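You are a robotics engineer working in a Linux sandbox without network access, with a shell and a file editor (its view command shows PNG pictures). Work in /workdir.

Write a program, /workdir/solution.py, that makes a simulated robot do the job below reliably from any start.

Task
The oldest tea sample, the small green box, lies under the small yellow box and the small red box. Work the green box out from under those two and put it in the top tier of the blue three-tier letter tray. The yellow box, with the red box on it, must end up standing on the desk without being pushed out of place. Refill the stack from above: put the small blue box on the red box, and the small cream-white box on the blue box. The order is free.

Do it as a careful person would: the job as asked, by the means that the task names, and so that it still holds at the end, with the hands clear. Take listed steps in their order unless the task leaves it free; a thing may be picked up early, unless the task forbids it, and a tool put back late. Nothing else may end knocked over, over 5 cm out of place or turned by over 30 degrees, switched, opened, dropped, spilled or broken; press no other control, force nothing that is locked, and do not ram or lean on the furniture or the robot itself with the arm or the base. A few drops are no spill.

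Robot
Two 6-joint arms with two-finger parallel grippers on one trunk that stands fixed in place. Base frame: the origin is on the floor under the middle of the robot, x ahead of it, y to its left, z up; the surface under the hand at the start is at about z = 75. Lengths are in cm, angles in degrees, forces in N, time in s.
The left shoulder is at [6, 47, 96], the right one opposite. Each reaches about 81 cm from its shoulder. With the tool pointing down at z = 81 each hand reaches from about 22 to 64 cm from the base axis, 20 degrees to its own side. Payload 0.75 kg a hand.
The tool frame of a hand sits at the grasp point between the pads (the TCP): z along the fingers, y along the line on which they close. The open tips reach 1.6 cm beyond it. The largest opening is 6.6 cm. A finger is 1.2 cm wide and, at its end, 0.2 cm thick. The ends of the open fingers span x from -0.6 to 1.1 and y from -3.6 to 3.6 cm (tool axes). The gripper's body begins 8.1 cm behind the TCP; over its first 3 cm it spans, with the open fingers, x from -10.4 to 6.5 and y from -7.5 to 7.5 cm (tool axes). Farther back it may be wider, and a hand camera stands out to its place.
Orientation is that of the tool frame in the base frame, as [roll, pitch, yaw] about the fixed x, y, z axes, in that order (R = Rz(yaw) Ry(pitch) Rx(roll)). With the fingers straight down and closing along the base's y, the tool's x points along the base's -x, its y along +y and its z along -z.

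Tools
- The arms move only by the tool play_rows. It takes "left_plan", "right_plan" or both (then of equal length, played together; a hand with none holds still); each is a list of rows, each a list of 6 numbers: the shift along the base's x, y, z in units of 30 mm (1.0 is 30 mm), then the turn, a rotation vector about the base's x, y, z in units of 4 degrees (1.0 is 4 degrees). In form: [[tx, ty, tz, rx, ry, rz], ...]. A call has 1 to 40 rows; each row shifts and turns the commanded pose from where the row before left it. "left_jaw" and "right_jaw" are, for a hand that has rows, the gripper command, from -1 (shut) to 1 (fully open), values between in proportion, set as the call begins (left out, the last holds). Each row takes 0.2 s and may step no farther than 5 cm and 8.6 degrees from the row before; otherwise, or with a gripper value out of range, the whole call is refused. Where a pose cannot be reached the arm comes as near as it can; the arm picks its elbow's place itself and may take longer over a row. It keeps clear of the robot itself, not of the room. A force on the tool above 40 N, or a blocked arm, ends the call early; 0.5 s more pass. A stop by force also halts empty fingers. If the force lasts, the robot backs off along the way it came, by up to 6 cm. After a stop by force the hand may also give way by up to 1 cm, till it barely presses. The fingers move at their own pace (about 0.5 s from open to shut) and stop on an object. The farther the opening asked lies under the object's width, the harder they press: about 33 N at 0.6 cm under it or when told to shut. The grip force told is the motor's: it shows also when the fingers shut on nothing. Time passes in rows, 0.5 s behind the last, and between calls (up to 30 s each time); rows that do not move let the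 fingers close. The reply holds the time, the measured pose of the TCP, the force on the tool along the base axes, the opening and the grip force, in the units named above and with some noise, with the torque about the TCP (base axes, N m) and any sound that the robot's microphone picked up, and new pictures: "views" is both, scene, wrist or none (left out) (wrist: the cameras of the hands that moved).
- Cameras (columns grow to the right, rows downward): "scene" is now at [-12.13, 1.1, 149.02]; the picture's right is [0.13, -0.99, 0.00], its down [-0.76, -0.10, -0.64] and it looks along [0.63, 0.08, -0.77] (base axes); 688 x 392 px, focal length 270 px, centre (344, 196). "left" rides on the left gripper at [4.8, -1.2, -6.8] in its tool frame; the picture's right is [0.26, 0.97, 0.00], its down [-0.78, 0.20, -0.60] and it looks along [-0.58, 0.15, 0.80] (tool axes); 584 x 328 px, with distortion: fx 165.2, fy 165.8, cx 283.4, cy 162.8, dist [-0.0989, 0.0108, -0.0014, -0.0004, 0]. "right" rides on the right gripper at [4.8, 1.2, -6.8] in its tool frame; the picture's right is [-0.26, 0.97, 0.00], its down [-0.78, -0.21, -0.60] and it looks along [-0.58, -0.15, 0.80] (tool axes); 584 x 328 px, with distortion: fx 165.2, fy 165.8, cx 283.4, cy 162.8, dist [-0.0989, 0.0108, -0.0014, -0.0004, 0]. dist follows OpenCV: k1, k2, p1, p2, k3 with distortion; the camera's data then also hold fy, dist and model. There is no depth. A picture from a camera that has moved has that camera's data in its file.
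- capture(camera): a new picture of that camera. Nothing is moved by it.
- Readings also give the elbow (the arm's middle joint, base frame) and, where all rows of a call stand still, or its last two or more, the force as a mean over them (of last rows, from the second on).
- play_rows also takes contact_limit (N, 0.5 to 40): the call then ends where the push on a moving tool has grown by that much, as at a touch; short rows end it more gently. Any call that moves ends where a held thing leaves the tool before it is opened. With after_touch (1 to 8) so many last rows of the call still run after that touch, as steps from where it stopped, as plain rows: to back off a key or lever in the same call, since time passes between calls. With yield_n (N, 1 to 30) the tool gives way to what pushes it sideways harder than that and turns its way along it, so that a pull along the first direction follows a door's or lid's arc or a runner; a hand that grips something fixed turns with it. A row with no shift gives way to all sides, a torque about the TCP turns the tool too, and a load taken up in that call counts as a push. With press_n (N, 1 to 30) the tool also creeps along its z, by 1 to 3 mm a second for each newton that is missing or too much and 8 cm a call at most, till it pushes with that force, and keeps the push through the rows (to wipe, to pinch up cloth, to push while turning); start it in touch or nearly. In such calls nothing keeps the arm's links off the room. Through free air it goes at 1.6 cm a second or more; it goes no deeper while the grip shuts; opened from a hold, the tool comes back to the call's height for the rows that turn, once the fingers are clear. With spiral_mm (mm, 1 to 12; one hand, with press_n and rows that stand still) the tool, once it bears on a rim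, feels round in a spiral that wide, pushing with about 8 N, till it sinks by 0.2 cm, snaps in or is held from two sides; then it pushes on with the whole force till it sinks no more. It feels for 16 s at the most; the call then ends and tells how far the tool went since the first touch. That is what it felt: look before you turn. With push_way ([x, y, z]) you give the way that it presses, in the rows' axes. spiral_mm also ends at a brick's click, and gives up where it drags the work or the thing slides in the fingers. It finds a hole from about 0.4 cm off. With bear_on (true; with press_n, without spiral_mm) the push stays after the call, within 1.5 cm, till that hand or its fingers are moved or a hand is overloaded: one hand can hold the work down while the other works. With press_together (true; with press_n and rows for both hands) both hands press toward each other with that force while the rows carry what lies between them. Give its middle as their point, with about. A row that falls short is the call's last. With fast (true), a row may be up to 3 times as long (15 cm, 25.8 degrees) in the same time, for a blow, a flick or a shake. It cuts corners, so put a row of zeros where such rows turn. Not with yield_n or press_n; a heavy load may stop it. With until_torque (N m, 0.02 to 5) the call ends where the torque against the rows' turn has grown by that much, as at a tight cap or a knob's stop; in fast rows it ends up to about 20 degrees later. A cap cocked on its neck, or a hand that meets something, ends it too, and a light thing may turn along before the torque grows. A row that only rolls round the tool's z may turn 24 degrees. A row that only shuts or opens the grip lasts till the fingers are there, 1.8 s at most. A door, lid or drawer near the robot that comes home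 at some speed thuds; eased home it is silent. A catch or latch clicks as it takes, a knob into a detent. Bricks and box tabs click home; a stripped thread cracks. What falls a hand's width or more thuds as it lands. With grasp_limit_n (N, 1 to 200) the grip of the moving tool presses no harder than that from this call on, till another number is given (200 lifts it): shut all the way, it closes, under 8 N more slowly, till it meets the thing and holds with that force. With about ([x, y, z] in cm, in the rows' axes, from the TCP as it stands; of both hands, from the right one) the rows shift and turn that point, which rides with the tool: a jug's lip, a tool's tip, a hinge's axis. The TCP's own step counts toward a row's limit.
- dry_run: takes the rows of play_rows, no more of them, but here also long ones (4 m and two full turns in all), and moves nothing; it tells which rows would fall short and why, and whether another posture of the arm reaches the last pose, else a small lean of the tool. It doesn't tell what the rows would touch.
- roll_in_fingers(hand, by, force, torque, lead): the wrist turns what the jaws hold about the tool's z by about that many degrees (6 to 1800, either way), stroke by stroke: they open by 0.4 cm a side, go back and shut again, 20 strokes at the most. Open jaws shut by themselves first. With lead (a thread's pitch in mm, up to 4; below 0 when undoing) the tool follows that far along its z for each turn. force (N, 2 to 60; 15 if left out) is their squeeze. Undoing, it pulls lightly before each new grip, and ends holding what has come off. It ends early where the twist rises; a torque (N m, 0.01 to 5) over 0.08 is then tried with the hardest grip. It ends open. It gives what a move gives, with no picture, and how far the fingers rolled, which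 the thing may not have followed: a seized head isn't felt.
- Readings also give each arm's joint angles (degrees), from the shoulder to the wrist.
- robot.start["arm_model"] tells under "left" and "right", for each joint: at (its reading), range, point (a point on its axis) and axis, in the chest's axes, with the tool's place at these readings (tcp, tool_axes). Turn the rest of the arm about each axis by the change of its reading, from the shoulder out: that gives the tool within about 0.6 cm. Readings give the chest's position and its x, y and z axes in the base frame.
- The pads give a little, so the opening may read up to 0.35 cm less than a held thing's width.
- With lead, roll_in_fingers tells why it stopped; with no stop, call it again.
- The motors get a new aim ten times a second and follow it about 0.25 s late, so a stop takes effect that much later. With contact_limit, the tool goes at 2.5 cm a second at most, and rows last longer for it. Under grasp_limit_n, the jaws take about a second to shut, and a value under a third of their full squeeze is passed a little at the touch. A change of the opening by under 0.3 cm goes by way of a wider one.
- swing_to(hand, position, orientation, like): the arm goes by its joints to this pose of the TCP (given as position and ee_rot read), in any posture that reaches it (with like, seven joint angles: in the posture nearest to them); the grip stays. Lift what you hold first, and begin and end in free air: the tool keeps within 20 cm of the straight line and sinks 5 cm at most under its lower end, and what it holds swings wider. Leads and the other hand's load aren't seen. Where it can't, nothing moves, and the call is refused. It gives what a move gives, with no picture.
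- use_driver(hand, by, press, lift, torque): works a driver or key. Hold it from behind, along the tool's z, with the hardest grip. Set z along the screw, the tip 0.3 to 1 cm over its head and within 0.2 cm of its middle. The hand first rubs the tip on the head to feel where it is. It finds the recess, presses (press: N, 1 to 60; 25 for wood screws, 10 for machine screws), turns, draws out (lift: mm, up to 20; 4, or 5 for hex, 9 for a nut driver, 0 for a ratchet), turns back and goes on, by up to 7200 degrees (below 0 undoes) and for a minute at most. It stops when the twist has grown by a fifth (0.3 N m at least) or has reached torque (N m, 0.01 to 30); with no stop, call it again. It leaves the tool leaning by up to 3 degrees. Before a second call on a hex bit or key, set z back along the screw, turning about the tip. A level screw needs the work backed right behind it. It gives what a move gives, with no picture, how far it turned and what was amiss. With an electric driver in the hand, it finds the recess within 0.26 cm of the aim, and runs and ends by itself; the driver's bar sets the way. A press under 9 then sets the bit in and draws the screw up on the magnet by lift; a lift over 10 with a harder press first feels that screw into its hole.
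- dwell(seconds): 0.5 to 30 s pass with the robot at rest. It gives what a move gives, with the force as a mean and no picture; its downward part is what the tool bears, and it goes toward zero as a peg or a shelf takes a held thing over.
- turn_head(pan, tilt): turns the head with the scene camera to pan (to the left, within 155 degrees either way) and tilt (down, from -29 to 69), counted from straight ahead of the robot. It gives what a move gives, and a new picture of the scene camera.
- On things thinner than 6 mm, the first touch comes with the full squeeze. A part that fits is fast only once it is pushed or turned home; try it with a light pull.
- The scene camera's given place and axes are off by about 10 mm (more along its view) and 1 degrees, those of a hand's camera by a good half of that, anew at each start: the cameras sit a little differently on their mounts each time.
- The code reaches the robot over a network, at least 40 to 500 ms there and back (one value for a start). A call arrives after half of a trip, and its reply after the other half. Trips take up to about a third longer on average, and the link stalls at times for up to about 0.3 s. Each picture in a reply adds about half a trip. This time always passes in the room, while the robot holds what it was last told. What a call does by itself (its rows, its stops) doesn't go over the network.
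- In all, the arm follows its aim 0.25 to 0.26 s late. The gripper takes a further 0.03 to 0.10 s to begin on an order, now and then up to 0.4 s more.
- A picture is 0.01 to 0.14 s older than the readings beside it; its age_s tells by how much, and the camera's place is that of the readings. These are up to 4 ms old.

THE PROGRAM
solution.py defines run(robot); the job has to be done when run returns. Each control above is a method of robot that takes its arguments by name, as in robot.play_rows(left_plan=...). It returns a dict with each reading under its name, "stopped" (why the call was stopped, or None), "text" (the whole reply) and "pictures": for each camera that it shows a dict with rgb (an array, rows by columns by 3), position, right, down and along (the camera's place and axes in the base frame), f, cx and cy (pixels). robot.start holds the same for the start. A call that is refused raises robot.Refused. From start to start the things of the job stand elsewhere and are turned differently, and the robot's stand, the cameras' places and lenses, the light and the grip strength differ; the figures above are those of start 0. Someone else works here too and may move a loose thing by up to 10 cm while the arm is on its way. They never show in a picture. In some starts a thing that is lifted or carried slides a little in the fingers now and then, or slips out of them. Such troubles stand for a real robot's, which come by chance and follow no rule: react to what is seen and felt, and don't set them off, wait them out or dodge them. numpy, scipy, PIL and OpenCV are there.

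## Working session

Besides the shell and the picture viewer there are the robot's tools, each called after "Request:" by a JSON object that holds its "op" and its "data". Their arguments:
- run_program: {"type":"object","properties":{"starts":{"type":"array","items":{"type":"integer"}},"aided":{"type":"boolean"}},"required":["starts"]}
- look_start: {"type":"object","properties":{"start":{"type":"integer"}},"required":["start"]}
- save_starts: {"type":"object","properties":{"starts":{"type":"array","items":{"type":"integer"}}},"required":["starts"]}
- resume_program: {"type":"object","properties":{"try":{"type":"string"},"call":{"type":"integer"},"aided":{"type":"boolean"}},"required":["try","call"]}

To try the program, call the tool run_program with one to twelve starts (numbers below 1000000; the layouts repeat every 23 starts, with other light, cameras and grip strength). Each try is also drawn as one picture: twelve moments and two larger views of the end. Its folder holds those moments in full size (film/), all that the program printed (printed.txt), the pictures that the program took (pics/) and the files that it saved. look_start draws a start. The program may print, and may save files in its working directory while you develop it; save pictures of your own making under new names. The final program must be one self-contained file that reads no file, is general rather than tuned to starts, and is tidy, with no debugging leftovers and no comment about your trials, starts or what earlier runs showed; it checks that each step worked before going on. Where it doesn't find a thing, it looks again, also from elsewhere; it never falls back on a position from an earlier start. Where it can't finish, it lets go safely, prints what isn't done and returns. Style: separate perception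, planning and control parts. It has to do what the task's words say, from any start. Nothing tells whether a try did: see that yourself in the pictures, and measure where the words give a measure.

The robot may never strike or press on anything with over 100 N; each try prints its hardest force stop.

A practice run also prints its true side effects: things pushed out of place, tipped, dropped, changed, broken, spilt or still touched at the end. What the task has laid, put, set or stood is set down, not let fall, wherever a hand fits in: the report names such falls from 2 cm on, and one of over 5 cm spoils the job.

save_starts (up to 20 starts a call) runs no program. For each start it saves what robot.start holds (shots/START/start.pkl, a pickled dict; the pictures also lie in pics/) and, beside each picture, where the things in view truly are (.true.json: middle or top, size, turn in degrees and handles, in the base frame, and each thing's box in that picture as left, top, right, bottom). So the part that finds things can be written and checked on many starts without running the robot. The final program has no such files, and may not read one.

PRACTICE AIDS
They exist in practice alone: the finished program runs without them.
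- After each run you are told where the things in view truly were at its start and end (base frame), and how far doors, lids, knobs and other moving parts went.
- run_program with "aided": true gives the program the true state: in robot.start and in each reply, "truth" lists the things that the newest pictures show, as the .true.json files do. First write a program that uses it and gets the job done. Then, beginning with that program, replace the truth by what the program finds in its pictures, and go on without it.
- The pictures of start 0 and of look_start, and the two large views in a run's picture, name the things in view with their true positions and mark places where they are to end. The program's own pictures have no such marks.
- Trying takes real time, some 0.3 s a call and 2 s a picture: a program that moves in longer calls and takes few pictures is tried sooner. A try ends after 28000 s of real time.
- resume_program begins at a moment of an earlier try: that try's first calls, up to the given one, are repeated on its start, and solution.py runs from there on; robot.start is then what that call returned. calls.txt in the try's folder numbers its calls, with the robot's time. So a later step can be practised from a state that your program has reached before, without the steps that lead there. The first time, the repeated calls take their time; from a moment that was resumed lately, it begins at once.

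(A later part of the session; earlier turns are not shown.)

Request:
{"op": "run_program", "data": {"starts": [730000,730001,730002,730003,730004,730005,730006,730007,730008,730009,730010,730011]}}

```text
start 730000: the program ran to its end; ended at 337 s after 147 calls; force stops 0; side effects: none; picture: runs/037_start730000/film.png
truly, at the start (base frame, cm): tea sample box middle [32.0, 5.8, 77.2], turned -90.0 degrees; out-tray stack upper tier top [65.0, 2.5, 97.0], turned -90.0 degrees; tea sample box middle [44.5, -4.5, 77.2], turned 69.0 degrees; tea sample box middle [32.0, 5.8, 86.2], turned -90.0 degrees; tea sample box middle [26.2, -18.3, 77.3], turned -75.0 degrees; tea sample box middle [32.0, 5.8, 81.7], turned -90.0 degrees; tied bundle of flat boxes middle [42.5, 36.0, 82.5], turned -86.0 degrees; red ledger middle [65.0, 3.0, 87.4], turned -90.0 degrees; out-tray stack middle [65.0, 2.5, 88.3], turned -90.0 degrees; flat gift box middle [43.4, 34.6, 77.8], turned -94.0 degrees
truly, at the end (base frame, cm): tea sample box middle [62.2, -3.3, 99.2], turned -60.0 degrees; out-tray stack upper tier top [65.0, 2.5, 97.0], turned -90.0 degrees; tea sample box middle [32.0, 6.0, 86.2], turned 90.0 degrees; tea sample box middle [32.2, 5.7, 81.7], turned -90.0 degrees; tea sample box middle [32.3, 6.0, 90.7], turned 90.0 degrees; tied bundle of flat boxes middle [42.5, 36.0, 82.5], turned -86.0 degrees; flat gift box middle [43.4, 34.6, 77.8], turned -94.0 degrees; flat gift box middle [43.4, 36.1, 77.0], turned -87.0 degrees; flat gift box middle [42.4, 35.3, 76.2], turned -90.0 degrees; flat gift box middle [42.5, 35.6, 75.4], turned -90.0 degrees; tea sample box middle [32.1, 5.7, 77.2], turned -90.0 degrees

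start 730001: the program ran to its end; ended at 334 s after 158 calls; force stops 0; side effects: none; picture: runs/037_start730001/film.png
truly, at the start (base frame, cm): tea sample box middle [32.0, 5.8, 77.2], turned -90.0 degrees; out-tray stack upper tier top [65.0, 2.5, 97.0], turned -90.0 degrees; tea sample box middle [46.4, -11.2, 77.2], turned 44.0 degrees; tea sample box middle [32.0, 5.8, 86.2], turned -90.0 degrees; tea sample box middle [31.6, -10.1, 77.2], turned -176.0 degrees; tea sample box middle [32.0, 5.8, 81.7], turned -90.0 degrees; tied bundle of flat boxes middle [42.5, 36.0, 82.5], turned -86.0 degrees; flat gift box middle [43.4, 34.5, 77.8], turned -94.0 degrees; flat gift box middle [42.4, 35.3, 76.2], turned -90.0 degrees; flat gift box middle [43.4, 36.1, 77.0], turned -87.0 degrees; flat gift box middle [42.5, 35.6, 75.4], turned -90.0 degrees
truly, at the end (base frame, cm): tea sample box middle [62.3, -3.3, 99.2], turned -60.0 degrees; out-tray stack upper tier top [65.0, 2.5, 97.0], turned -90.0 degrees; tea sample box middle [32.1, 5.4, 86.2], turned 90.0 degrees; tea sample box middle [32.2, 5.6, 81.7], turned -89.0 degrees; tea sample box middle [32.1, 5.2, 90.7], turned 89.0 degrees; tied bundle of flat boxes middle [42.5, 36.0, 82.5], turned -86.0 degrees; flat gift box middle [43.4, 34.5, 77.8], turned -94.0 degrees; flat gift box middle [43.4, 36.1, 77.0], turned -87.0 degrees; flat gift box middle [42.4, 35.3, 76.2], turned -90.0 degrees; flat gift box middle [42.5, 35.6, 75.4], turned -90.0 degrees; tea sample box middle [32.1, 5.6, 77.2], turned -89.0 degrees

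start 730002: the program ran to its end; ended at 328 s after 151 calls; force stops 0; side effects: none; picture: runs/037_start730002/film.png
truly, at the start (base frame, cm): tea sample box middle [32.0, 0.8, 77.2], turned -90.0 degrees; out-tray stack upper tier top [65.0, -2.5, 97.0], turned -90.0 degrees; tea sample box middle [47.5, -4.5, 77.2], turned 8.0 degrees; tea sample box middle [32.0, 0.8, 86.2], turned -90.0 degrees; tea sample box middle [22.6, -16.2, 77.2], turned 72.0 degrees; tea sample box middle [32.0, 0.8, 81.7], turned -90.0 degrees; tied bundle of flat boxes middle [42.5, 31.0, 82.5], turned -86.0 degrees; flat gift box middle [43.4, 29.6, 77.8], turned -94.0 degrees; flat gift box middle [42.4, 30.3, 76.2], turned -90.0 degrees; flat gift box middle [43.4, 31.1, 77.0], turned -87.0 degrees; flat gift box middle [42.5, 30.6, 75.4], turned -90.0 degrees; red ledger middle [65.0, -2.0, 87.4], turned -90.0 degrees
truly, at the end (base frame, cm): tea sample box middle [62.8, -9.5, 99.2], turned -82.0 degrees; out-tray stack upper tier top [65.0, -2.5, 97.0], turned -90.0 degrees; tea sample box middle [32.1, 0.8, 86.2], turned 90.0 degrees; tea sample box middle [32.0, 0.9, 81.7], turned -89.0 degrees; tea sample box middle [32.0, 0.8, 90.7], turned -90.0 degrees; tied bundle of flat boxes middle [42.5, 31.0, 82.5], turned -86.0 degrees; flat gift box middle [43.4, 29.6, 77.8], turned -94.0 degrees; flat gift box middle [43.4, 31.1, 77.0], turned -87.0 degrees; flat gift box middle [42.4, 30.3, 76.2], turned -90.0 degrees; flat gift box middle [42.5, 30.6, 75.4], turned -90.0 degrees; tea sample box middle [32.0, 0.9, 77.2], turned -90.0 degrees

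start 730003: the program ran to its end; ended at 292 s after 138 calls; force stops 0; side effects: none; picture: runs/037_start730003/film.png
truly, at the start (base frame, cm): tea sample box middle [32.0, 5.8, 77.2], turned -90.0 degrees; out-tray stack upper tier top [65.0, 2.5, 97.0], turned -90.0 degrees; tea sample box middle [36.7, -9.2, 77.2], turned -76.0 degrees; tea sample box middle [32.0, 5.8, 86.2], turned -90.0 degrees; tea sample box middle [25.9, -14.0, 77.2], turned 126.0 degrees; tea sample box middle [32.0, 5.8, 81.7], turned -90.0 degrees; tied bundle of flat boxes middle [42.5, 36.0, 82.5], turned -86.0 degrees; red ledger middle [65.0, 3.0, 87.4], turned -90.0 degrees
truly, at the end (base frame, cm): tea sample box middle [61.5, -4.3, 99.2], turned -61.0 degrees; out-tray stack upper tier top [65.0, 2.5, 97.0], turned -90.0 degrees; tea sample box middle [32.1, 5.5, 86.2], turned -92.0 degrees; tea sample box middle [32.2, 5.6, 81.7], turned -90.0 degrees; tea sample box middle [32.6, 5.3, 90.7], turned -91.0 degrees; tied bundle of flat boxes middle [42.5, 36.0, 82.5], turned -86.0 degrees; flat gift box middle [43.4, 34.5, 77.8], turned -94.0 degrees; flat gift box middle [43.4, 36.1, 77.0], turned -87.0 degrees; flat gift box middle [42.4, 35.3, 76.2], turned -90.0 degrees; flat gift box middle [42.5, 35.6, 75.4], turned -90.0 degrees; tea sample box middle [32.2, 5.5, 77.2], turned -90.0 degrees

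start 730004: the program ran to its end; ended at 302 s after 144 calls; force stops 0; side effects: none; picture: runs/037_start730004/film.png
truly, at the start (base frame, cm): tea sample box middle [32.0, 5.8, 77.2], turned -90.0 degrees; out-tray stack upper tier top [65.0, 2.5, 97.0], turned -90.0 degrees; tea sample box middle [44.0, 0.0, 77.2], turned 0.0 degrees; tea sample box middle [32.0, 5.8, 86.2], turned -90.0 degrees; tea sample box middle [23.3, -7.6, 77.2], turned 137.0 degrees; tea sample box middle [32.0, 5.8, 81.7], turned -90.0 degrees; tied bundle of flat boxes middle [42.5, 36.0, 82.5], turned -86.0 degrees; flat gift box middle [43.4, 34.5, 77.8], turned -94.0 degrees; red ledger middle [65.0, 3.0, 87.4], turned -90.0 degrees
truly, at the end (base frame, cm): tea sample box middle [61.4, -4.1, 99.2], turned -61.0 degrees; out-tray stack upper tier top [65.0, 2.5, 97.0], turned -90.0 degrees; tea sample box middle [32.1, 5.6, 86.2], turned -91.0 degrees; tea sample box middle [32.0, 5.7, 81.7], turned -90.0 degrees; tea sample box middle [32.0, 5.5, 90.7], turned -91.0 degrees; tied bundle of flat boxes middle [42.5, 36.0, 82.5], turned -86.0 degrees; flat gift box middle [43.4, 34.5, 77.8], turned -94.0 degrees; flat gift box middle [43.4, 36.1, 77.0], turned -87.0 degrees; flat gift box middle [42.4, 35.3, 76.2], turned -90.0 degrees; flat gift box middle [42.5, 35.6, 75.4], turned -90.0 degrees; tea sample box middle [32.0, 5.7, 77.2], turned -90.0 degrees

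start 730005: the program ran to its end; ended at 325 s after 150 calls; force stops 0; side effects: none; picture: runs/037_start730005/film.png
truly, at the start (base frame, cm): tea sample box middle [32.0, 5.8, 77.2], turned -90.0 degrees; out-tray stack upper tier top [65.0, 2.5, 97.0], turned -90.0 degrees; tea sample box middle [35.7, -14.1, 77.2], turned -44.0 degrees; tea sample box middle [32.0, 5.8, 86.2], turned -90.0 degrees; tea sample box middle [23.9, -8.8, 77.2], turned -39.0 degrees; tea sample box middle [32.0, 5.8, 81.7], turned -90.0 degrees; tied bundle of flat boxes middle [42.5, 36.0, 82.5], turned -86.0 degrees; red ledger middle [65.0, 3.0, 87.4], turned -90.0 degrees; flat gift box middle [43.4, 34.5, 77.8], turned -94.0 degrees; out-tray stack middle [65.0, 2.5, 88.3], turned -90.0 degrees
truly, at the end (base frame, cm): tea sample box middle [62.2, -3.3, 99.2], turned -60.0 degrees; out-tray stack upper tier top [65.0, 2.5, 97.0], turned -90.0 degrees; tea sample box middle [31.9, 5.9, 86.2], turned -90.0 degrees; tea sample box middle [32.2, 5.7, 81.7], turned -90.0 degrees; tea sample box middle [32.0, 5.8, 90.7], turned 90.0 degrees; tied bundle of flat boxes middle [42.5, 36.0, 82.5], turned -86.0 degrees; flat gift box middle [43.4, 34.5, 77.8], turned -94.0 degrees; flat gift box middle [43.4, 36.1, 77.0], turned -87.0 degrees; flat gift box middle [42.4, 35.3, 76.2], turned -90.0 degrees; flat gift box middle [42.5, 35.6, 75.4], turned -90.0 degrees; tea sample box middle [32.1, 5.7, 77.2], turned -90.0 degrees

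start 730006: the program ran to its end; ended at 406 s after 158 calls; force stops 0; side effects: none; picture: runs/037_start730006/film.png
truly, at the start (base frame, cm): tea sample box middle [32.0, 0.8, 77.2], turned -90.0 degrees; out-tray stack upper tier top [65.0, -2.5, 97.0], turned -90.0 degrees; tea sample box middle [42.3, -17.9, 77.2], turned -52.0 degrees; tea sample box middle [32.0, 0.8, 86.2], turned -90.0 degrees; tea sample box middle [22.6, -12.5, 77.2], turned 157.0 degrees; tea sample box middle [32.0, 0.8, 81.7], turned -90.0 degrees; tied bundle of flat boxes middle [42.5, 31.0, 82.5], turned -86.0 degrees; flat gift box middle [43.4, 29.6, 77.8], turned -94.0 degrees; flat gift box middle [42.4, 30.3, 76.2], turned -90.0 degrees; flat gift box middle [43.4, 31.1, 77.0], turned -87.0 degrees; flat gift box middle [42.5, 30.6, 75.4], turned -90.0 degrees; red ledger middle [65.0, -2.0, 87.4], turned -90.0 degrees; out-tray stack middle [65.0, -2.5, 88.3], turned -90.0 degrees
truly, at the end (base frame, cm): tea sample box middle [62.4, -9.1, 99.2], turned -81.0 degrees; out-tray stack upper tier top [65.0, -2.5, 97.0], turned -90.0 degrees; tea sample box middle [32.0, 1.2, 86.2], turned -90.0 degrees; tea sample box middle [32.2, 0.8, 81.7], turned -90.0 degrees; tea sample box middle [31.8, 1.2, 90.7], turned 90.0 degrees; tied bundle of flat boxes middle [42.5, 31.0, 82.5], turned -86.0 degrees; flat gift box middle [43.4, 29.6, 77.8], turned -94.0 degrees; flat gift box middle [43.4, 31.1, 77.0], turned -87.0 degrees; flat gift box middle [42.4, 30.3, 76.2], turned -90.0 degrees; flat gift box middle [42.5, 30.6, 75.4], turned -90.0 degrees; tea sample box middle [32.1, 0.7, 77.2], turned -90.0 degrees

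start 730007: the program ran to its end; ended at 340 s after 151 calls; force stops 0; side effects: none; picture: runs/037_start730007/film.png
truly, at the start (base frame, cm): tea sample box middle [32.0, 5.8, 77.2], turned -90.0 degrees; out-tray stack upper tier top [65.0, 2.5, 97.0], turned -90.0 degrees; tea sample box middle [40.6, -8.9, 77.2], turned -169.0 degrees; tea sample box middle [32.0, 5.8, 86.2], turned -90.0 degrees; tea sample box middle [23.5, -5.8, 77.2], turned 156.0 degrees; tea sample box middle [32.0, 5.8, 81.7], turned -90.0 degrees; tied bundle of flat boxes middle [42.5, 36.0, 82.5], turned -86.0 degrees
truly, at the end (base frame, cm): tea sample box middle [61.5, -3.2, 99.2], turned -60.0 degrees; out-tray stack upper tier top [65.0, 2.5, 97.0], turned -90.0 degrees; tea sample box middle [31.8, 6.2, 86.2], turned 89.0 degrees; tea sample box middle [31.8, 6.0, 81.7], turned -91.0 degrees; tea sample box middle [31.6, 6.1, 90.7], turned -89.0 degrees; tied bundle of flat boxes middle [42.5, 36.0, 82.5], turned -86.0 degrees; flat gift box middle [43.4, 34.5, 77.8], turned -94.0 degrees; flat gift box middle [43.4, 36.1, 77.0], turned -87.0 degrees; flat gift box middle [42.4, 35.3, 76.2], turned -90.0 degrees; flat gift box middle [42.5, 35.6, 75.4], turned -90.0 degrees; tea sample box middle [31.9, 5.8, 77.2], turned -89.0 degrees

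start 730008: the program ran to its end; ended at 283 s after 139 calls; force stops 0; side effects: none; picture: runs/037_start730008/film.png
truly, at the start (base frame, cm): tea sample box middle [32.0, 5.8, 77.2], turned -90.0 degrees; out-tray stack upper tier top [65.0, 2.5, 97.0], turned -90.0 degrees; tea sample box middle [50.0, -18.1, 77.3], turned 72.0 degrees; tea sample box middle [32.0, 5.8, 86.2], turned -90.0 degrees; tea sample box middle [38.0, -3.6, 77.2], turned -22.0 degrees; tea sample box middle [32.0, 5.8, 81.7], turned -90.0 degrees; tied bundle of flat boxes middle [42.5, 36.0, 82.5], turned -86.0 degrees; flat gift box middle [43.4, 34.5, 77.8], turned -94.0 degrees; flat gift box middle [42.4, 35.3, 76.2], turned -90.0 degrees; flat gift box middle [43.4, 36.1, 77.0], turned -87.0 degrees; red ledger middle [65.0, 3.0, 87.4], turned -90.0 degrees
truly, at the end (base frame, cm): tea sample box middle [60.7, -4.7, 99.2], turned -71.0 degrees; out-tray stack upper tier top [65.0, 2.5, 97.0], turned -90.0 degrees; tea sample box middle [32.0, 5.8, 86.2], turned 89.0 degrees; tea sample box middle [32.1, 5.8, 81.7], turned -90.0 degrees; tea sample box middle [32.1, 5.5, 90.7], turned -91.0 degrees; tied bundle of flat boxes middle [42.5, 36.0, 82.5], turned -86.0 degrees; flat gift box middle [43.4, 34.5, 77.8], turned -94.0 degrees; flat gift box middle [43.4, 36.1, 77.0], turned -87.0 degrees; flat gift box middle [42.4, 35.3, 76.2], turned -90.0 degrees; flat gift box middle [42.5, 35.6, 75.4], turned -90.0 degrees; tea sample box middle [32.0, 5.7, 77.2], turned -90.0 degrees

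start 730009: the program ran to its end; ended at 306 s after 145 calls; force stops 0; side effects: none; picture: runs/037_start730009/film.png
truly, at the start (base frame, cm): tea sample box middle [32.0, 0.8, 77.2], turned -90.0 degrees; out-tray stack upper tier top [65.0, -2.5, 97.0], turned -90.0 degrees; tea sample box middle [41.6, -9.3, 77.2], turned -47.0 degrees; tea sample box middle [32.0, 0.8, 86.2], turned -90.0 degrees; tea sample box middle [24.3, -15.9, 77.2], turned 163.0 degrees; tea sample box middle [32.0, 0.8, 81.7], turned -90.0 degrees; tied bundle of flat boxes middle [42.5, 31.0, 82.5], turned -86.0 degrees; flat gift box middle [43.4, 29.6, 77.8], turned -94.0 degrees; red ledger middle [65.0, -2.0, 87.4], turned -90.0 degrees; out-tray stack middle [65.0, -2.5, 88.3], turned -90.0 degrees; flat gift box middle [42.4, 30.3, 76.2], turned -90.0 degrees; flat gift box middle [43.4, 31.1, 77.0], turned -87.0 degrees; flat gift box middle [42.5, 30.6, 75.4], turned -90.0 degrees
truly, at the end (base frame, cm): tea sample box middle [63.4, -7.4, 99.2], turned -61.0 degrees; out-tray stack upper tier top [65.0, -2.5, 97.0], turned -90.0 degrees; tea sample box middle [32.0, 0.8, 86.2], turned -92.0 degrees; tea sample box middle [32.0, 0.8, 81.7], turned -90.0 degrees; tea sample box middle [32.0, 0.8, 90.7], turned -93.0 degrees; tied bundle of flat boxes middle [42.5, 31.0, 82.5], turned -86.0 degrees; flat gift box middle [43.4, 29.6, 77.8], turned -94.0 degrees; flat gift box middle [43.4, 31.1, 77.0], turned -87.0 degrees; flat gift box middle [42.4, 30.3, 76.2], turned -90.0 degrees; flat gift box middle [42.5, 30.6, 75.4], turned -90.0 degrees; tea sample box middle [31.9, 0.9, 77.2], turned -91.0 degrees

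start 730010: the program ran to its end; ended at 305 s after 141 calls; force stops 0; side effects: none; picture: runs/037_start730010/film.png
truly, at the start (base frame, cm): tea sample box middle [32.0, 5.8, 77.2], turned -90.0 degrees; out-tray stack upper tier top [65.0, 2.5, 97.0], turned -90.0 degrees; tea sample box middle [38.7, -10.8, 77.2], turned -142.0 degrees; tea sample box middle [32.0, 5.8, 86.2], turned -90.0 degrees; tea sample box middle [23.1, -17.8, 77.3], turned 47.0 degrees; tea sample box middle [32.0, 5.8, 81.7], turned -90.0 degrees; tied bundle of flat boxes middle [42.5, 36.0, 82.5], turned -86.0 degrees; red ledger middle [65.0, 3.0, 87.4], turned -90.0 degrees; out-tray stack middle [65.0, 2.5, 88.3], turned -90.0 degrees
truly, at the end (base frame, cm): tea sample box middle [62.4, -3.3, 99.2], turned -60.0 degrees; out-tray stack upper tier top [65.0, 2.5, 97.0], turned -90.0 degrees; tea sample box middle [31.9, 5.7, 86.2], turned -89.0 degrees; tea sample box middle [32.1, 5.6, 81.7], turned -89.0 degrees; tea sample box middle [32.0, 5.8, 90.7], turned -88.0 degrees; tied bundle of flat boxes middle [42.5, 36.0, 82.5], turned -86.0 degrees; flat gift box middle [43.4, 34.5, 77.8], turned -94.0 degrees; flat gift box middle [43.4, 36.1, 77.0], turned -87.0 degrees; flat gift box middle [42.4, 35.3, 76.2], turned -90.0 degrees; flat gift box middle [42.5, 35.6, 75.4], turned -90.0 degrees; tea sample box middle [32.1, 5.6, 77.2], turned -89.0 degrees

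start 730011: the program ran to its end; ended at 334 s after 145 calls; force stops 0; side effects: none; picture: runs/037_start730011/film.png
truly, at the start (base frame, cm): tea sample box middle [32.0, 5.8, 77.2], turned -90.0 degrees; out-tray stack upper tier top [65.0, 2.5, 97.0], turned -90.0 degrees; tea sample box middle [41.2, -13.4, 77.2], turned -99.0 degrees; tea sample box middle [32.0, 5.8, 86.2], turned -90.0 degrees; tea sample box middle [23.2, -13.4, 77.2], turned 121.0 degrees; tea sample box middle [32.0, 5.8, 81.7], turned -90.0 degrees; tied bundle of flat boxes middle [42.5, 36.0, 82.5], turned -86.0 degrees; flat gift box middle [43.4, 34.6, 77.8], turned -94.0 degrees; red ledger middle [65.0, 3.0, 87.4], turned -90.0 degrees; flat gift box middle [42.4, 35.3, 76.2], turned -90.0 degrees; flat gift box middle [43.4, 36.1, 77.0], turned -87.0 degrees; out-tray stack middle [65.0, 2.5, 88.3], turned -90.0 degrees
truly, at the end (base frame, cm): tea sample box middle [62.4, -3.1, 99.2], turned -50.0 degrees; out-tray stack upper tier top [65.0, 2.5, 97.0], turned -90.0 degrees; tea sample box middle [31.8, 5.6, 86.2], turned -90.0 degrees; tea sample box middle [32.0, 5.6, 81.7], turned -90.0 degrees; tea sample box middle [32.2, 5.8, 90.7], turned -90.0 degrees; tied bundle of flat boxes middle [42.5, 36.0, 82.5], turned -86.0 degrees; flat gift box middle [43.4, 34.6, 77.8], turned -94.0 degrees; flat gift box middle [43.4, 36.1, 77.0], turned -87.0 degrees; flat gift box middle [42.4, 35.3, 76.2], turned -90.0 degrees; flat gift box middle [42.5, 35.6, 75.4], turned -90.0 degrees; tea sample box middle [32.0, 5.5, 77.2], turned -90.0 degrees
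```

Request:
{"op": "run_program", "data": {"starts": [730012,730013,730014,730015,730016,730017,730018,730019,730020,730021,730022]}}

```text
start 730012: the program ran to its end; ended at 304 s after 138 calls; force stops 0; side effects: none; picture: runs/038_start730012/film.png
truly, at the start (base frame, cm): tea sample box middle [32.0, 5.8, 77.2], turned -90.0 degrees; out-tray stack upper tier top [65.0, 2.5, 97.0], turned -90.0 degrees; tea sample box middle [42.2, -5.7, 77.2], turned 171.0 degrees; tea sample box middle [32.0, 5.8, 86.2], turned -90.0 degrees; tea sample box middle [25.8, -13.1, 77.2], turned 36.0 degrees; tea sample box middle [32.0, 5.8, 81.7], turned -90.0 degrees; tied bundle of flat boxes middle [42.5, 36.0, 82.5], turned -86.0 degrees; flat gift box middle [43.4, 34.5, 77.8], turned -94.0 degrees; flat gift box middle [42.4, 35.3, 76.2], turned -90.0 degrees; flat gift box middle [43.4, 36.1, 77.0], turned -87.0 degrees; flat gift box middle [42.5, 35.6, 75.4], turned -90.0 degrees; red ledger middle [65.0, 3.0, 87.4], turned -90.0 degrees
truly, at the end (base frame, cm): tea sample box middle [61.5, -4.2, 99.2], turned -61.0 degrees; out-tray stack upper tier top [65.0, 2.5, 97.0], turned -90.0 degrees; tea sample box middle [32.0, 5.8, 86.2], turned 88.0 degrees; tea sample box middle [31.9, 6.1, 81.7], turned -90.0 degrees; tea sample box middle [32.1, 5.7, 90.7], turned -93.0 degrees; tied bundle of flat boxes middle [42.5, 36.0, 82.5], turned -86.0 degrees; flat gift box middle [43.4, 34.5, 77.8], turned -94.0 degrees; flat gift box middle [43.4, 36.1, 77.0], turned -87.0 degrees; flat gift box middle [42.4, 35.3, 76.2], turned -90.0 degrees; flat gift box middle [42.5, 35.6, 75.4], turned -90.0 degrees; tea sample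 box middle [31.8, 5.9, 77.2], turned -90.0 degrees

start 730013: the program ran to its end; ended at 446 s after 195 calls; force stops 0; side effects: none; picture: runs/038_start730013/film.png
truly, at the start (base frame, cm): tea sample box middle [32.0, 5.8, 77.2], turned -90.0 degrees; out-tray stack upper tier top [65.0, 2.5, 97.0], turned -90.0 degrees; tea sample box middle [39.9, -10.5, 77.2], turned 149.0 degrees; tea sample box middle [32.0, 5.8, 86.2], turned -90.0 degrees; tea sample box middle [29.5, -14.9, 77.2], turned -105.0 degrees; tea sample box middle [32.0, 5.8, 81.7], turned -90.0 degrees; tied bundle of flat boxes middle [42.5, 36.0, 82.5], turned -86.0 degrees; flat gift box middle [43.4, 34.5, 77.8], turned -94.0 degrees; red ledger middle [65.0, 3.0, 87.4], turned -90.0 degrees; out-tray stack middle [65.0, 2.5, 88.3], turned -90.0 degrees; flat gift box middle [42.4, 35.3, 76.2], turned -90.0 degrees
truly, at the end (base frame, cm): tea sample box middle [60.9, 10.0, 99.2], turned -110.0 degrees; out-tray stack upper tier top [65.0, 2.5, 97.0], turned -90.0 degrees; tea sample box middle [32.1, 6.2, 86.2], turned 90.0 degrees; tea sample box middle [32.0, 5.9, 81.7], turned -90.0 degrees; tea sample box middle [31.9, 6.3, 90.7], turned 90.0 degrees; tied bundle of flat boxes middle [42.5, 36.0, 82.5], turned -86.0 degrees; flat gift box middle [43.4, 34.5, 77.8], turned -94.0 degrees; flat gift box middle [43.4, 36.1, 77.0], turned -87.0 degrees; flat gift box middle [42.4, 35.3, 76.2], turned -90.0 degrees; flat gift box middle [42.5, 35.6, 75.4], turned -90.0 degrees; tea sample box middle [31.9, 5.8, 77.2], turned -90.0 degrees
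truly, parts that move: accounts monitor screen turns from -4 (shut) to 18 (open) degrees: -0 at the start, -0 to -0 on the way, -0 at the end
the right hand can't set the green box down there
the right hand can't set the green box down there

start 730014: the program ran to its end; ended at 301 s after 143 calls; force stops 0; side effects: none; picture: runs/038_start730014/film.png
truly, at the start (base frame, cm): tea sample box middle [32.0, 5.8, 77.2], turned -90.0 degrees; out-tray stack upper tier top [65.0, 2.5, 97.0], turned -90.0 degrees; tea sample box middle [46.8, -14.2, 77.2], turned -136.0 degrees; tea sample box middle [32.0, 5.8, 86.2], turned -90.0 degrees; tea sample box middle [29.8, -4.8, 77.2], turned 49.0 degrees; tea sample box middle [32.0, 5.8, 81.7], turned -90.0 degrees; tied bundle of flat boxes middle [42.5, 36.0, 82.5], turned -86.0 degrees; flat gift box middle [43.4, 34.6, 77.8], turned -94.0 degrees; flat gift box middle [42.4, 35.3, 76.2], turned -90.0 degrees; flat gift box middle [43.4, 36.1, 77.0], turned -87.0 degrees
truly, at the end (base frame, cm): tea sample box middle [62.4, -3.4, 99.2], turned -60.0 degrees; out-tray stack upper tier top [65.0, 2.5, 97.0], turned -90.0 degrees; tea sample box middle [31.2, 6.0, 86.2], turned -89.0 degrees; tea sample box middle [32.2, 5.9, 81.7], turned -89.0 degrees; tea sample box middle [31.1, 6.0, 90.7], turned -90.0 degrees; tied bundle of flat boxes middle [42.5, 36.0, 82.5], turned -86.0 degrees; flat gift box middle [43.4, 34.6, 77.8], turned -94.0 degrees; flat gift box middle [43.4, 36.1, 77.0], turned -87.0 degrees; flat gift box middle [42.4, 35.3, 76.2], turned -90.0 degrees; flat gift box middle [42.5, 35.6, 75.4], turned -90.0 degrees; tea sample box middle [32.1, 5.8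, 77.2], turned -89.0 degrees

start 730015: the program ran to its end; ended at 312 s after 146 calls; force stops 0; side effects: none; picture: runs/038_start730015/film.png
truly, at the start (base frame, cm): tea sample box middle [32.0, 5.8, 77.2], turned -90.0 degrees; out-tray stack upper tier top [65.0, 2.5, 97.0], turned -90.0 degrees; tea sample box middle [43.9, -5.2, 77.2], turned 90.0 degrees; tea sample box middle [32.0, 5.8, 86.2], turned -90.0 degrees; tea sample box middle [23.9, -13.6, 77.2], turned -21.0 degrees; tea sample box middle [32.0, 5.8, 81.7], turned -90.0 degrees; tied bundle of flat boxes middle [42.5, 36.0, 82.5], turned -86.0 degrees; flat gift box middle [43.4, 34.6, 77.8], turned -94.0 degrees; flat gift box middle [42.4, 35.3, 76.2], turned -90.0 degrees; flat gift box middle [43.4, 36.1, 77.0], turned -87.0 degrees
truly, at the end (base frame, cm): tea sample box middle [62.5, -3.3, 99.2], turned -60.0 degrees; out-tray stack upper tier top [65.0, 2.5, 97.0], turned -90.0 degrees; tea sample box middle [31.9, 5.8, 86.2], turned 90.0 degrees; tea sample box middle [32.0, 5.7, 81.7], turned -90.0 degrees; tea sample box middle [31.8, 5.8, 90.7], turned 90.0 degrees; tied bundle of flat boxes middle [42.5, 36.0, 82.5], turned -86.0 degrees; flat gift box middle [43.4, 34.6, 77.8], turned -94.0 degrees; flat gift box middle [43.4, 36.1, 77.0], turned -87.0 degrees; flat gift box middle [42.4, 35.3, 76.2], turned -90.0 degrees; flat gift box middle [42.5, 35.6, 75.4], turned -90.0 degrees; tea sample box middle [32.0, 5.7, 77.2], turned -90.0 degrees

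start 730016: the program ran to its end; ended at 356 s after 149 calls; force stops 0; side effects: none; picture: runs/038_start730016/film.png
truly, at the start (base frame, cm): tea sample box middle [32.0, 5.8, 77.2], turned -90.0 degrees; out-tray stack upper tier top [65.0, 2.5, 97.0], turned -90.0 degrees; tea sample box middle [43.4, -4.1, 77.2], turned 35.0 degrees; tea sample box middle [32.0, 5.8, 86.2], turned -90.0 degrees; tea sample box middle [22.0, -18.4, 77.3], turned -77.0 degrees; tea sample box middle [32.0, 5.8, 81.7], turned -90.0 degrees; tied bundle of flat boxes middle [42.5, 36.0, 82.5], turned -86.0 degrees; red ledger middle [65.0, 3.0, 87.4], turned -90.0 degrees; out-tray stack middle [65.0, 2.5, 88.3], turned -90.0 degrees; flat gift box middle [43.4, 34.6, 77.8], turned -94.0 degrees
truly, at the end (base frame, cm): tea sample box middle [61.1, -4.7, 99.2], turned -71.0 degrees; out-tray stack upper tier top [65.0, 2.5, 97.0], turned -90.0 degrees; tea sample box middle [32.4, 5.9, 86.2], turned 89.0 degrees; tea sample box middle [32.1, 5.7, 81.7], turned -90.0 degrees; tea sample box middle [32.4, 5.8, 90.7], turned 89.0 degrees; tied bundle of flat boxes middle [42.5, 36.0, 82.5], turned -86.0 degrees; flat gift box middle [43.4, 34.6, 77.8], turned -94.0 degrees; flat gift box middle [43.4, 36.1, 77.0], turned -87.0 degrees; flat gift box middle [42.4, 35.3, 76.2], turned -90.0 degrees; flat gift box middle [42.5, 35.6, 75.4], turned -90.0 degrees; tea sample box middle [32.1, 5.7, 77.2], turned -90.0 degrees

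start 730017: the program ran to its end; ended at 321 s after 151 calls; force stops 0; side effects: none; picture: runs/038_start730017/film.png
truly, at the start (base frame, cm): tea sample box middle [32.0, 5.8, 77.2], turned -90.0 degrees; out-tray stack upper tier top [65.0, 2.5, 97.0], turned -90.0 degrees; tea sample box middle [46.8, 3.0, 77.2], turned 124.0 degrees; tea sample box middle [32.0, 5.8, 86.2], turned -90.0 degrees; tea sample box middle [22.4, -3.1, 77.2], turned 6.0 degrees; tea sample box middle [32.0, 5.8, 81.7], turned -90.0 degrees; tied bundle of flat boxes middle [42.5, 36.0, 82.5], turned -86.0 degrees; flat gift box middle [43.4, 34.5, 77.8], turned -94.0 degrees; flat gift box middle [42.4, 35.3, 76.2], turned -90.0 degrees; flat gift box middle [43.4, 36.1, 77.0], turned -87.0 degrees; flat gift box middle [42.5, 35.6, 75.4], turned -90.0 degrees; red ledger middle [65.0, 3.0, 87.4], turned -90.0 degrees; out-tray stack middle [65.0, 2.5, 88.3], turned -90.0 degrees
truly, at the end (base frame, cm): tea sample box middle [61.5, -4.3, 99.2], turned -60.0 degrees; out-tray stack upper tier top [65.0, 2.5, 97.0], turned -90.0 degrees; tea sample box middle [32.0, 5.9, 86.2], turned 89.0 degrees; tea sample box middle [32.0, 5.9, 81.7], turned -90.0 degrees; tea sample box middle [31.9, 5.9, 90.7], turned -91.0 degrees; tied bundle of flat boxes middle [42.5, 36.0, 82.5], turned -86.0 degrees; flat gift box middle [43.4, 34.5, 77.8], turned -94.0 degrees; flat gift box middle [43.4, 36.1, 77.0], turned -87.0 degrees; flat gift box middle [42.4, 35.3, 76.2], turned -90.0 degrees; flat gift box middle [42.5, 35.6, 75.4], turned -90.0 degrees; tea sample box middle [31.9, 5.9, 77.2], turned -90.0 degrees

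start 730018: the program ran to its end; ended at 343 s after 143 calls; force stops 0; side effects: none; picture: runs/038_start730018/film.png
truly, at the start (base frame, cm): tea sample box middle [32.0, 0.8, 77.2], turned -90.0 degrees; out-tray stack upper tier top [65.0, -2.5, 97.0], turned -90.0 degrees; tea sample box middle [38.6, -18.5, 77.2], turned 29.0 degrees; tea sample box middle [32.0, 0.8, 86.2], turned -90.0 degrees; tea sample box middle [28.6, -10.5, 77.2], turned -85.0 degrees; tea sample box middle [32.0, 0.8, 81.7], turned -90.0 degrees; tied bundle of flat boxes middle [42.5, 31.0, 82.5], turned -86.0 degrees; flat gift box middle [43.4, 29.6, 77.8], turned -94.0 degrees; out-tray stack middle [65.0, -2.5, 88.3], turned -90.0 degrees; flat gift box middle [42.4, 30.3, 76.2], turned -90.0 degrees; flat gift box middle [43.4, 31.1, 77.0], turned -87.0 degrees; red ledger middle [65.0, -2.0, 87.4], turned -90.0 degrees; flat gift box middle [42.5, 30.6, 75.4], turned -90.0 degrees
truly, at the end (base frame, cm): tea sample box middle [62.2, -8.4, 99.2], turned -81.0 degrees; out-tray stack upper tier top [65.0, -2.5, 97.0], turned -90.0 degrees; tea sample box middle [32.1, 1.1, 86.2], turned -90.0 degrees; tea sample box middle [32.0, 1.0, 81.7], turned -90.0 degrees; tea sample box middle [32.1, 1.1, 90.7], turned -91.0 degrees; tied bundle of flat boxes middle [42.5, 31.0, 82.5], turned -86.0 degrees; flat gift box middle [43.4, 29.6, 77.8], turned -94.0 degrees; flat gift box middle [43.4, 31.1, 77.0], turned -87.0 degrees; flat gift box middle [42.4, 30.3, 76.2], turned -90.0 degrees; flat gift box middle [42.5, 30.6, 75.4], turned -90.0 degrees; tea sample box middle [31.9, 0.9, 77.2], turned -90.0 degrees
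the blue box is not seen where it was

start 730019: the program ran to its end; ended at 299 s after 139 calls; force stops 0; side effects: none; picture: runs/038_start730019/film.png
truly, at the start (base frame, cm): tea sample box middle [32.0, 5.8, 77.2], turned -90.0 degrees; out-tray stack upper tier top [65.0, 2.5, 97.0], turned -90.0 degrees; tea sample box middle [40.2, -15.7, 77.2], turned -152.0 degrees; tea sample box middle [32.0, 5.8, 86.2], turned -90.0 degrees; tea sample box middle [28.6, -11.1, 77.2], turned -51.0 degrees; tea sample box middle [32.0, 5.8, 81.7], turned -90.0 degrees; tied bundle of flat boxes middle [42.5, 36.0, 82.5], turned -86.0 degrees; flat gift box middle [43.4, 34.5, 77.8], turned -94.0 degrees; red ledger middle [65.0, 3.0, 87.4], turned -90.0 degrees; flat gift box middle [42.4, 35.3, 76.2], turned -90.0 degrees; out-tray stack middle [65.0, 2.5, 88.3], turned -90.0 degrees
truly, at the end (base frame, cm): tea sample box middle [61.5, -4.3, 99.2], turned -62.0 degrees; out-tray stack upper tier top [65.0, 2.5, 97.0], turned -90.0 degrees; tea sample box middle [32.1, 5.9, 86.2], turned 89.0 degrees; tea sample box middle [32.1, 5.8, 81.7], turned -90.0 degrees; tea sample box middle [32.1, 5.9, 90.7], turned -83.0 degrees; tied bundle of flat boxes middle [42.5, 36.0, 82.5], turned -86.0 degrees; flat gift box middle [43.4, 34.5, 77.8], turned -94.0 degrees; flat gift box middle [43.4, 36.1, 77.0], turned -87.0 degrees; flat gift box middle [42.4, 35.3, 76.2], turned -90.0 degrees; flat gift box middle [42.5, 35.6, 75.4], turned -90.0 degrees; tea sample box middle [32.1, 5.8, 77.2], turned -90.0 degrees

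start 730020: the program ran to its end; ended at 297 s after 139 calls; force stops 0; side effects: none; picture: runs/038_start730020/film.png
truly, at the start (base frame, cm): tea sample box middle [32.0, 5.8, 77.2], turned -90.0 degrees; out-tray stack upper tier top [65.0, 2.5, 97.0], turned -90.0 degrees; tea sample box middle [37.3, -4.8, 77.2], turned 126.0 degrees; tea sample box middle [32.0, 5.8, 86.2], turned -90.0 degrees; tea sample box middle [38.6, -14.8, 77.2], turned 103.0 degrees; tea sample box middle [32.0, 5.8, 81.7], turned -90.0 degrees; tied bundle of flat boxes middle [42.5, 36.0, 82.5], turned -86.0 degrees; flat gift box middle [43.4, 34.6, 77.8], turned -94.0 degrees; red ledger middle [65.0, 3.0, 87.4], turned -90.0 degrees
truly, at the end (base frame, cm): tea sample box middle [61.0, -4.4, 99.2], turned -61.0 degrees; out-tray stack upper tier top [65.0, 2.5, 97.0], turned -90.0 degrees; tea sample box middle [32.3, 5.7, 86.2], turned 89.0 degrees; tea sample box middle [32.3, 5.6, 81.7], turned -90.0 degrees; tea sample box middle [32.4, 5.6, 90.7], turned 89.0 degrees; tied bundle of flat boxes middle [42.5, 36.0, 82.5], turned -86.0 degrees; flat gift box middle [43.4, 34.6, 77.8], turned -94.0 degrees; flat gift box middle [43.4, 36.1, 77.0], turned -87.0 degrees; flat gift box middle [42.4, 35.3, 76.2], turned -90.0 degrees; flat gift box middle [42.5, 35.6, 75.4], turned -90.0 degrees; tea sample box middle [32.3, 5.4, 77.2], turned -89.0 degrees

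start 730021: the program ran to its end; ended at 323 s after 145 calls; force stops 0; side effects: none; picture: runs/038_start730021/film.png
truly, at the start (base frame, cm): tea sample box middle [32.0, 5.8, 77.2], turned -90.0 degrees; out-tray stack upper tier top [65.0, 2.5, 97.0], turned -90.0 degrees; tea sample box middle [40.9, -6.6, 77.2], turned 52.0 degrees; tea sample box middle [32.0, 5.8, 86.2], turned -90.0 degrees; tea sample box middle [24.1, -8.7, 77.2], turned -69.0 degrees; tea sample box middle [32.0, 5.8, 81.7], turned -90.0 degrees; tied bundle of flat boxes middle [42.5, 36.0, 82.5], turned -86.0 degrees; red ledger middle [65.0, 3.0, 87.4], turned -90.0 degrees; out-tray stack middle [65.0, 2.5, 88.3], turned -90.0 degrees; flat gift box middle [43.4, 34.5, 77.8], turned -94.0 degrees
truly, at the end (base frame, cm): tea sample box middle [60.0, -4.5, 99.2], turned -61.0 degrees; out-tray stack upper tier top [65.0, 2.5, 97.0], turned -90.0 degrees; tea sample box middle [31.9, 5.9, 86.2], turned 91.0 degrees; tea sample box middle [32.1, 5.8, 81.7], turned -90.0 degrees; tea sample box middle [32.2, 5.7, 90.7], turned 90.0 degrees; tied bundle of flat boxes middle [42.5, 36.0, 82.5], turned -86.0 degrees; flat gift box middle [43.4, 34.5, 77.8], turned -94.0 degrees; flat gift box middle [43.4, 36.1, 77.0], turned -87.0 degrees; flat gift box middle [42.4, 35.3, 76.2], turned -90.0 degrees; flat gift box middle [42.5, 35.6, 75.4], turned -90.0 degrees; tea sample box middle [32.1, 5.8, 77.2], turned -90.0 degrees

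start 730022: the program ran to its end; ended at 385 s after 151 calls; force stops 0; side effects: none; picture: runs/038_start730022/film.png
truly, at the start (base frame, cm): tea sample box middle [32.0, 0.8, 77.2], turned -90.0 degrees; out-tray stack upper tier top [65.0, -2.5, 97.0], turned -90.0 degrees; tea sample box middle [29.0, -11.6, 77.2], turned 169.0 degrees; tea sample box middle [32.0, 0.8, 86.2], turned -90.0 degrees; tea sample box middle [31.7, -22.3, 77.3], turned -159.0 degrees; tea sample box middle [32.0, 0.8, 81.7], turned -90.0 degrees; tied bundle of flat boxes middle [42.5, 31.0, 82.5], turned -86.0 degrees; red ledger middle [65.0, -2.0, 87.4], turned -90.0 degrees; out-tray stack middle [65.0, -2.5, 88.3], turned -90.0 degrees; flat gift box middle [43.4, 29.6, 77.8], turned -94.0 degrees; flat gift box middle [42.4, 30.3, 76.2], turned -90.0 degrees
truly, at the end (base frame, cm): tea sample box middle [62.5, -7.2, 99.2], turned -61.0 degrees; out-tray stack upper tier top [65.0, -2.5, 97.0], turned -90.0 degrees; tea sample box middle [31.9, 1.3, 86.2], turned 90.0 degrees; tea sample box middle [31.9, 1.1, 81.7], turned -90.0 degrees; tea sample box middle [31.9, 1.1, 90.7], turned 89.0 degrees; tied bundle of flat boxes middle [42.5, 31.0, 82.5], turned -86.0 degrees; flat gift box middle [43.4, 29.6, 77.8], turned -94.0 degrees; flat gift box middle [43.4, 31.1, 77.0], turned -87.0 degrees; flat gift box middle [42.4, 30.3, 76.2], turned -90.0 degrees; flat gift box middle [42.5, 30.6, 75.4], turned -90.0 degrees; tea sample box middle [31.9, 1.0, 77.2], turned -90.0 degrees
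the left camera does not show its fingertips clearly
the blue box is not seen where it was
```

```bash
cd /workdir; wc -c runs/037_*/printed.txt | tail -13; ls runs/037_start730000/film runs/037_start730000/pics | head -60
```

```text
0 runs/037_start730000/printed.txt
0 runs/037_start730001/printed.txt
0 runs/037_start730002/printed.txt
0 runs/037_start730003/printed.txt
0 runs/037_start730004/printed.txt
0 runs/037_start730005/printed.txt
0 runs/037_start730006/printed.txt
0 runs/037_start730007/printed.txt
0 runs/037_start730008/printed.txt
0 runs/037_start730009/printed.txt
0 runs/037_start730010/printed.txt
0 runs/037_start730011/printed.txt
0 total
runs/037_start730000/film:
00_0s.png
01_18s.png
02_42s.png
03_58s.png
04_84s.png
05_101s.png
06_129s.png
07_159s.png
08_198s.png
09_237s.png
10_301s.png
11_337s.png

runs/037_start730000/pics:
000_left.json
000_left.png
000_right.json
000_right.png
000_scene.json
000_scene.png
004_scene.json
004_scene.png
007_right.json
007_right.png
010_right.json
010_right.png
014_left.json
014_left.png
017_left.json
017_left.png
022_left.json
022_left.png
034_right.json
034_right.png
038_right.json
038_right.png
041_right.json
041_right.png
043_right.json
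043_right.png
048_right.json
048_right.png
079_left.json
079_left.png
081_left.json
081_left.png
086_right.json
086_right.png
088_right.json
088_right.png
091_right.json
091_right.png
105_right.json
105_right.png
110_left.json
110_left.png
112_left.json
112_left.png
117_left.json
```

```bash
cd /workdir; python3 - <<'E'
import glob,cv2,numpy as np,json
ims=[]
for d in sorted(glob.glob('runs/03[78]_*')):
    f=sorted(glob.glob(d+'/pics/*_right.png')+glob.glob(d+'/pics/*_left.png'))
    s=sorted(glob.glob(d+'/pics/*_scene.png'))[-1]
    im=cv2.imread(s)[70:260,290:440]; im=cv2.resize(im,None,fx=1.6,fy=1.6,interpolation=cv2.INTER_CUBIC)
    cv2.putText(im,d[-6:],(3,14),0,0.5,(0,255,255),1); ims.append(im)
ims.append(np.zeros_like(ims[0]))
cv2.imwrite('view/ends.png',np.vstack([np.hstack(ims[i:i+6]) for i in range(0,24,6)]))
E
```

```text
(no output)
```

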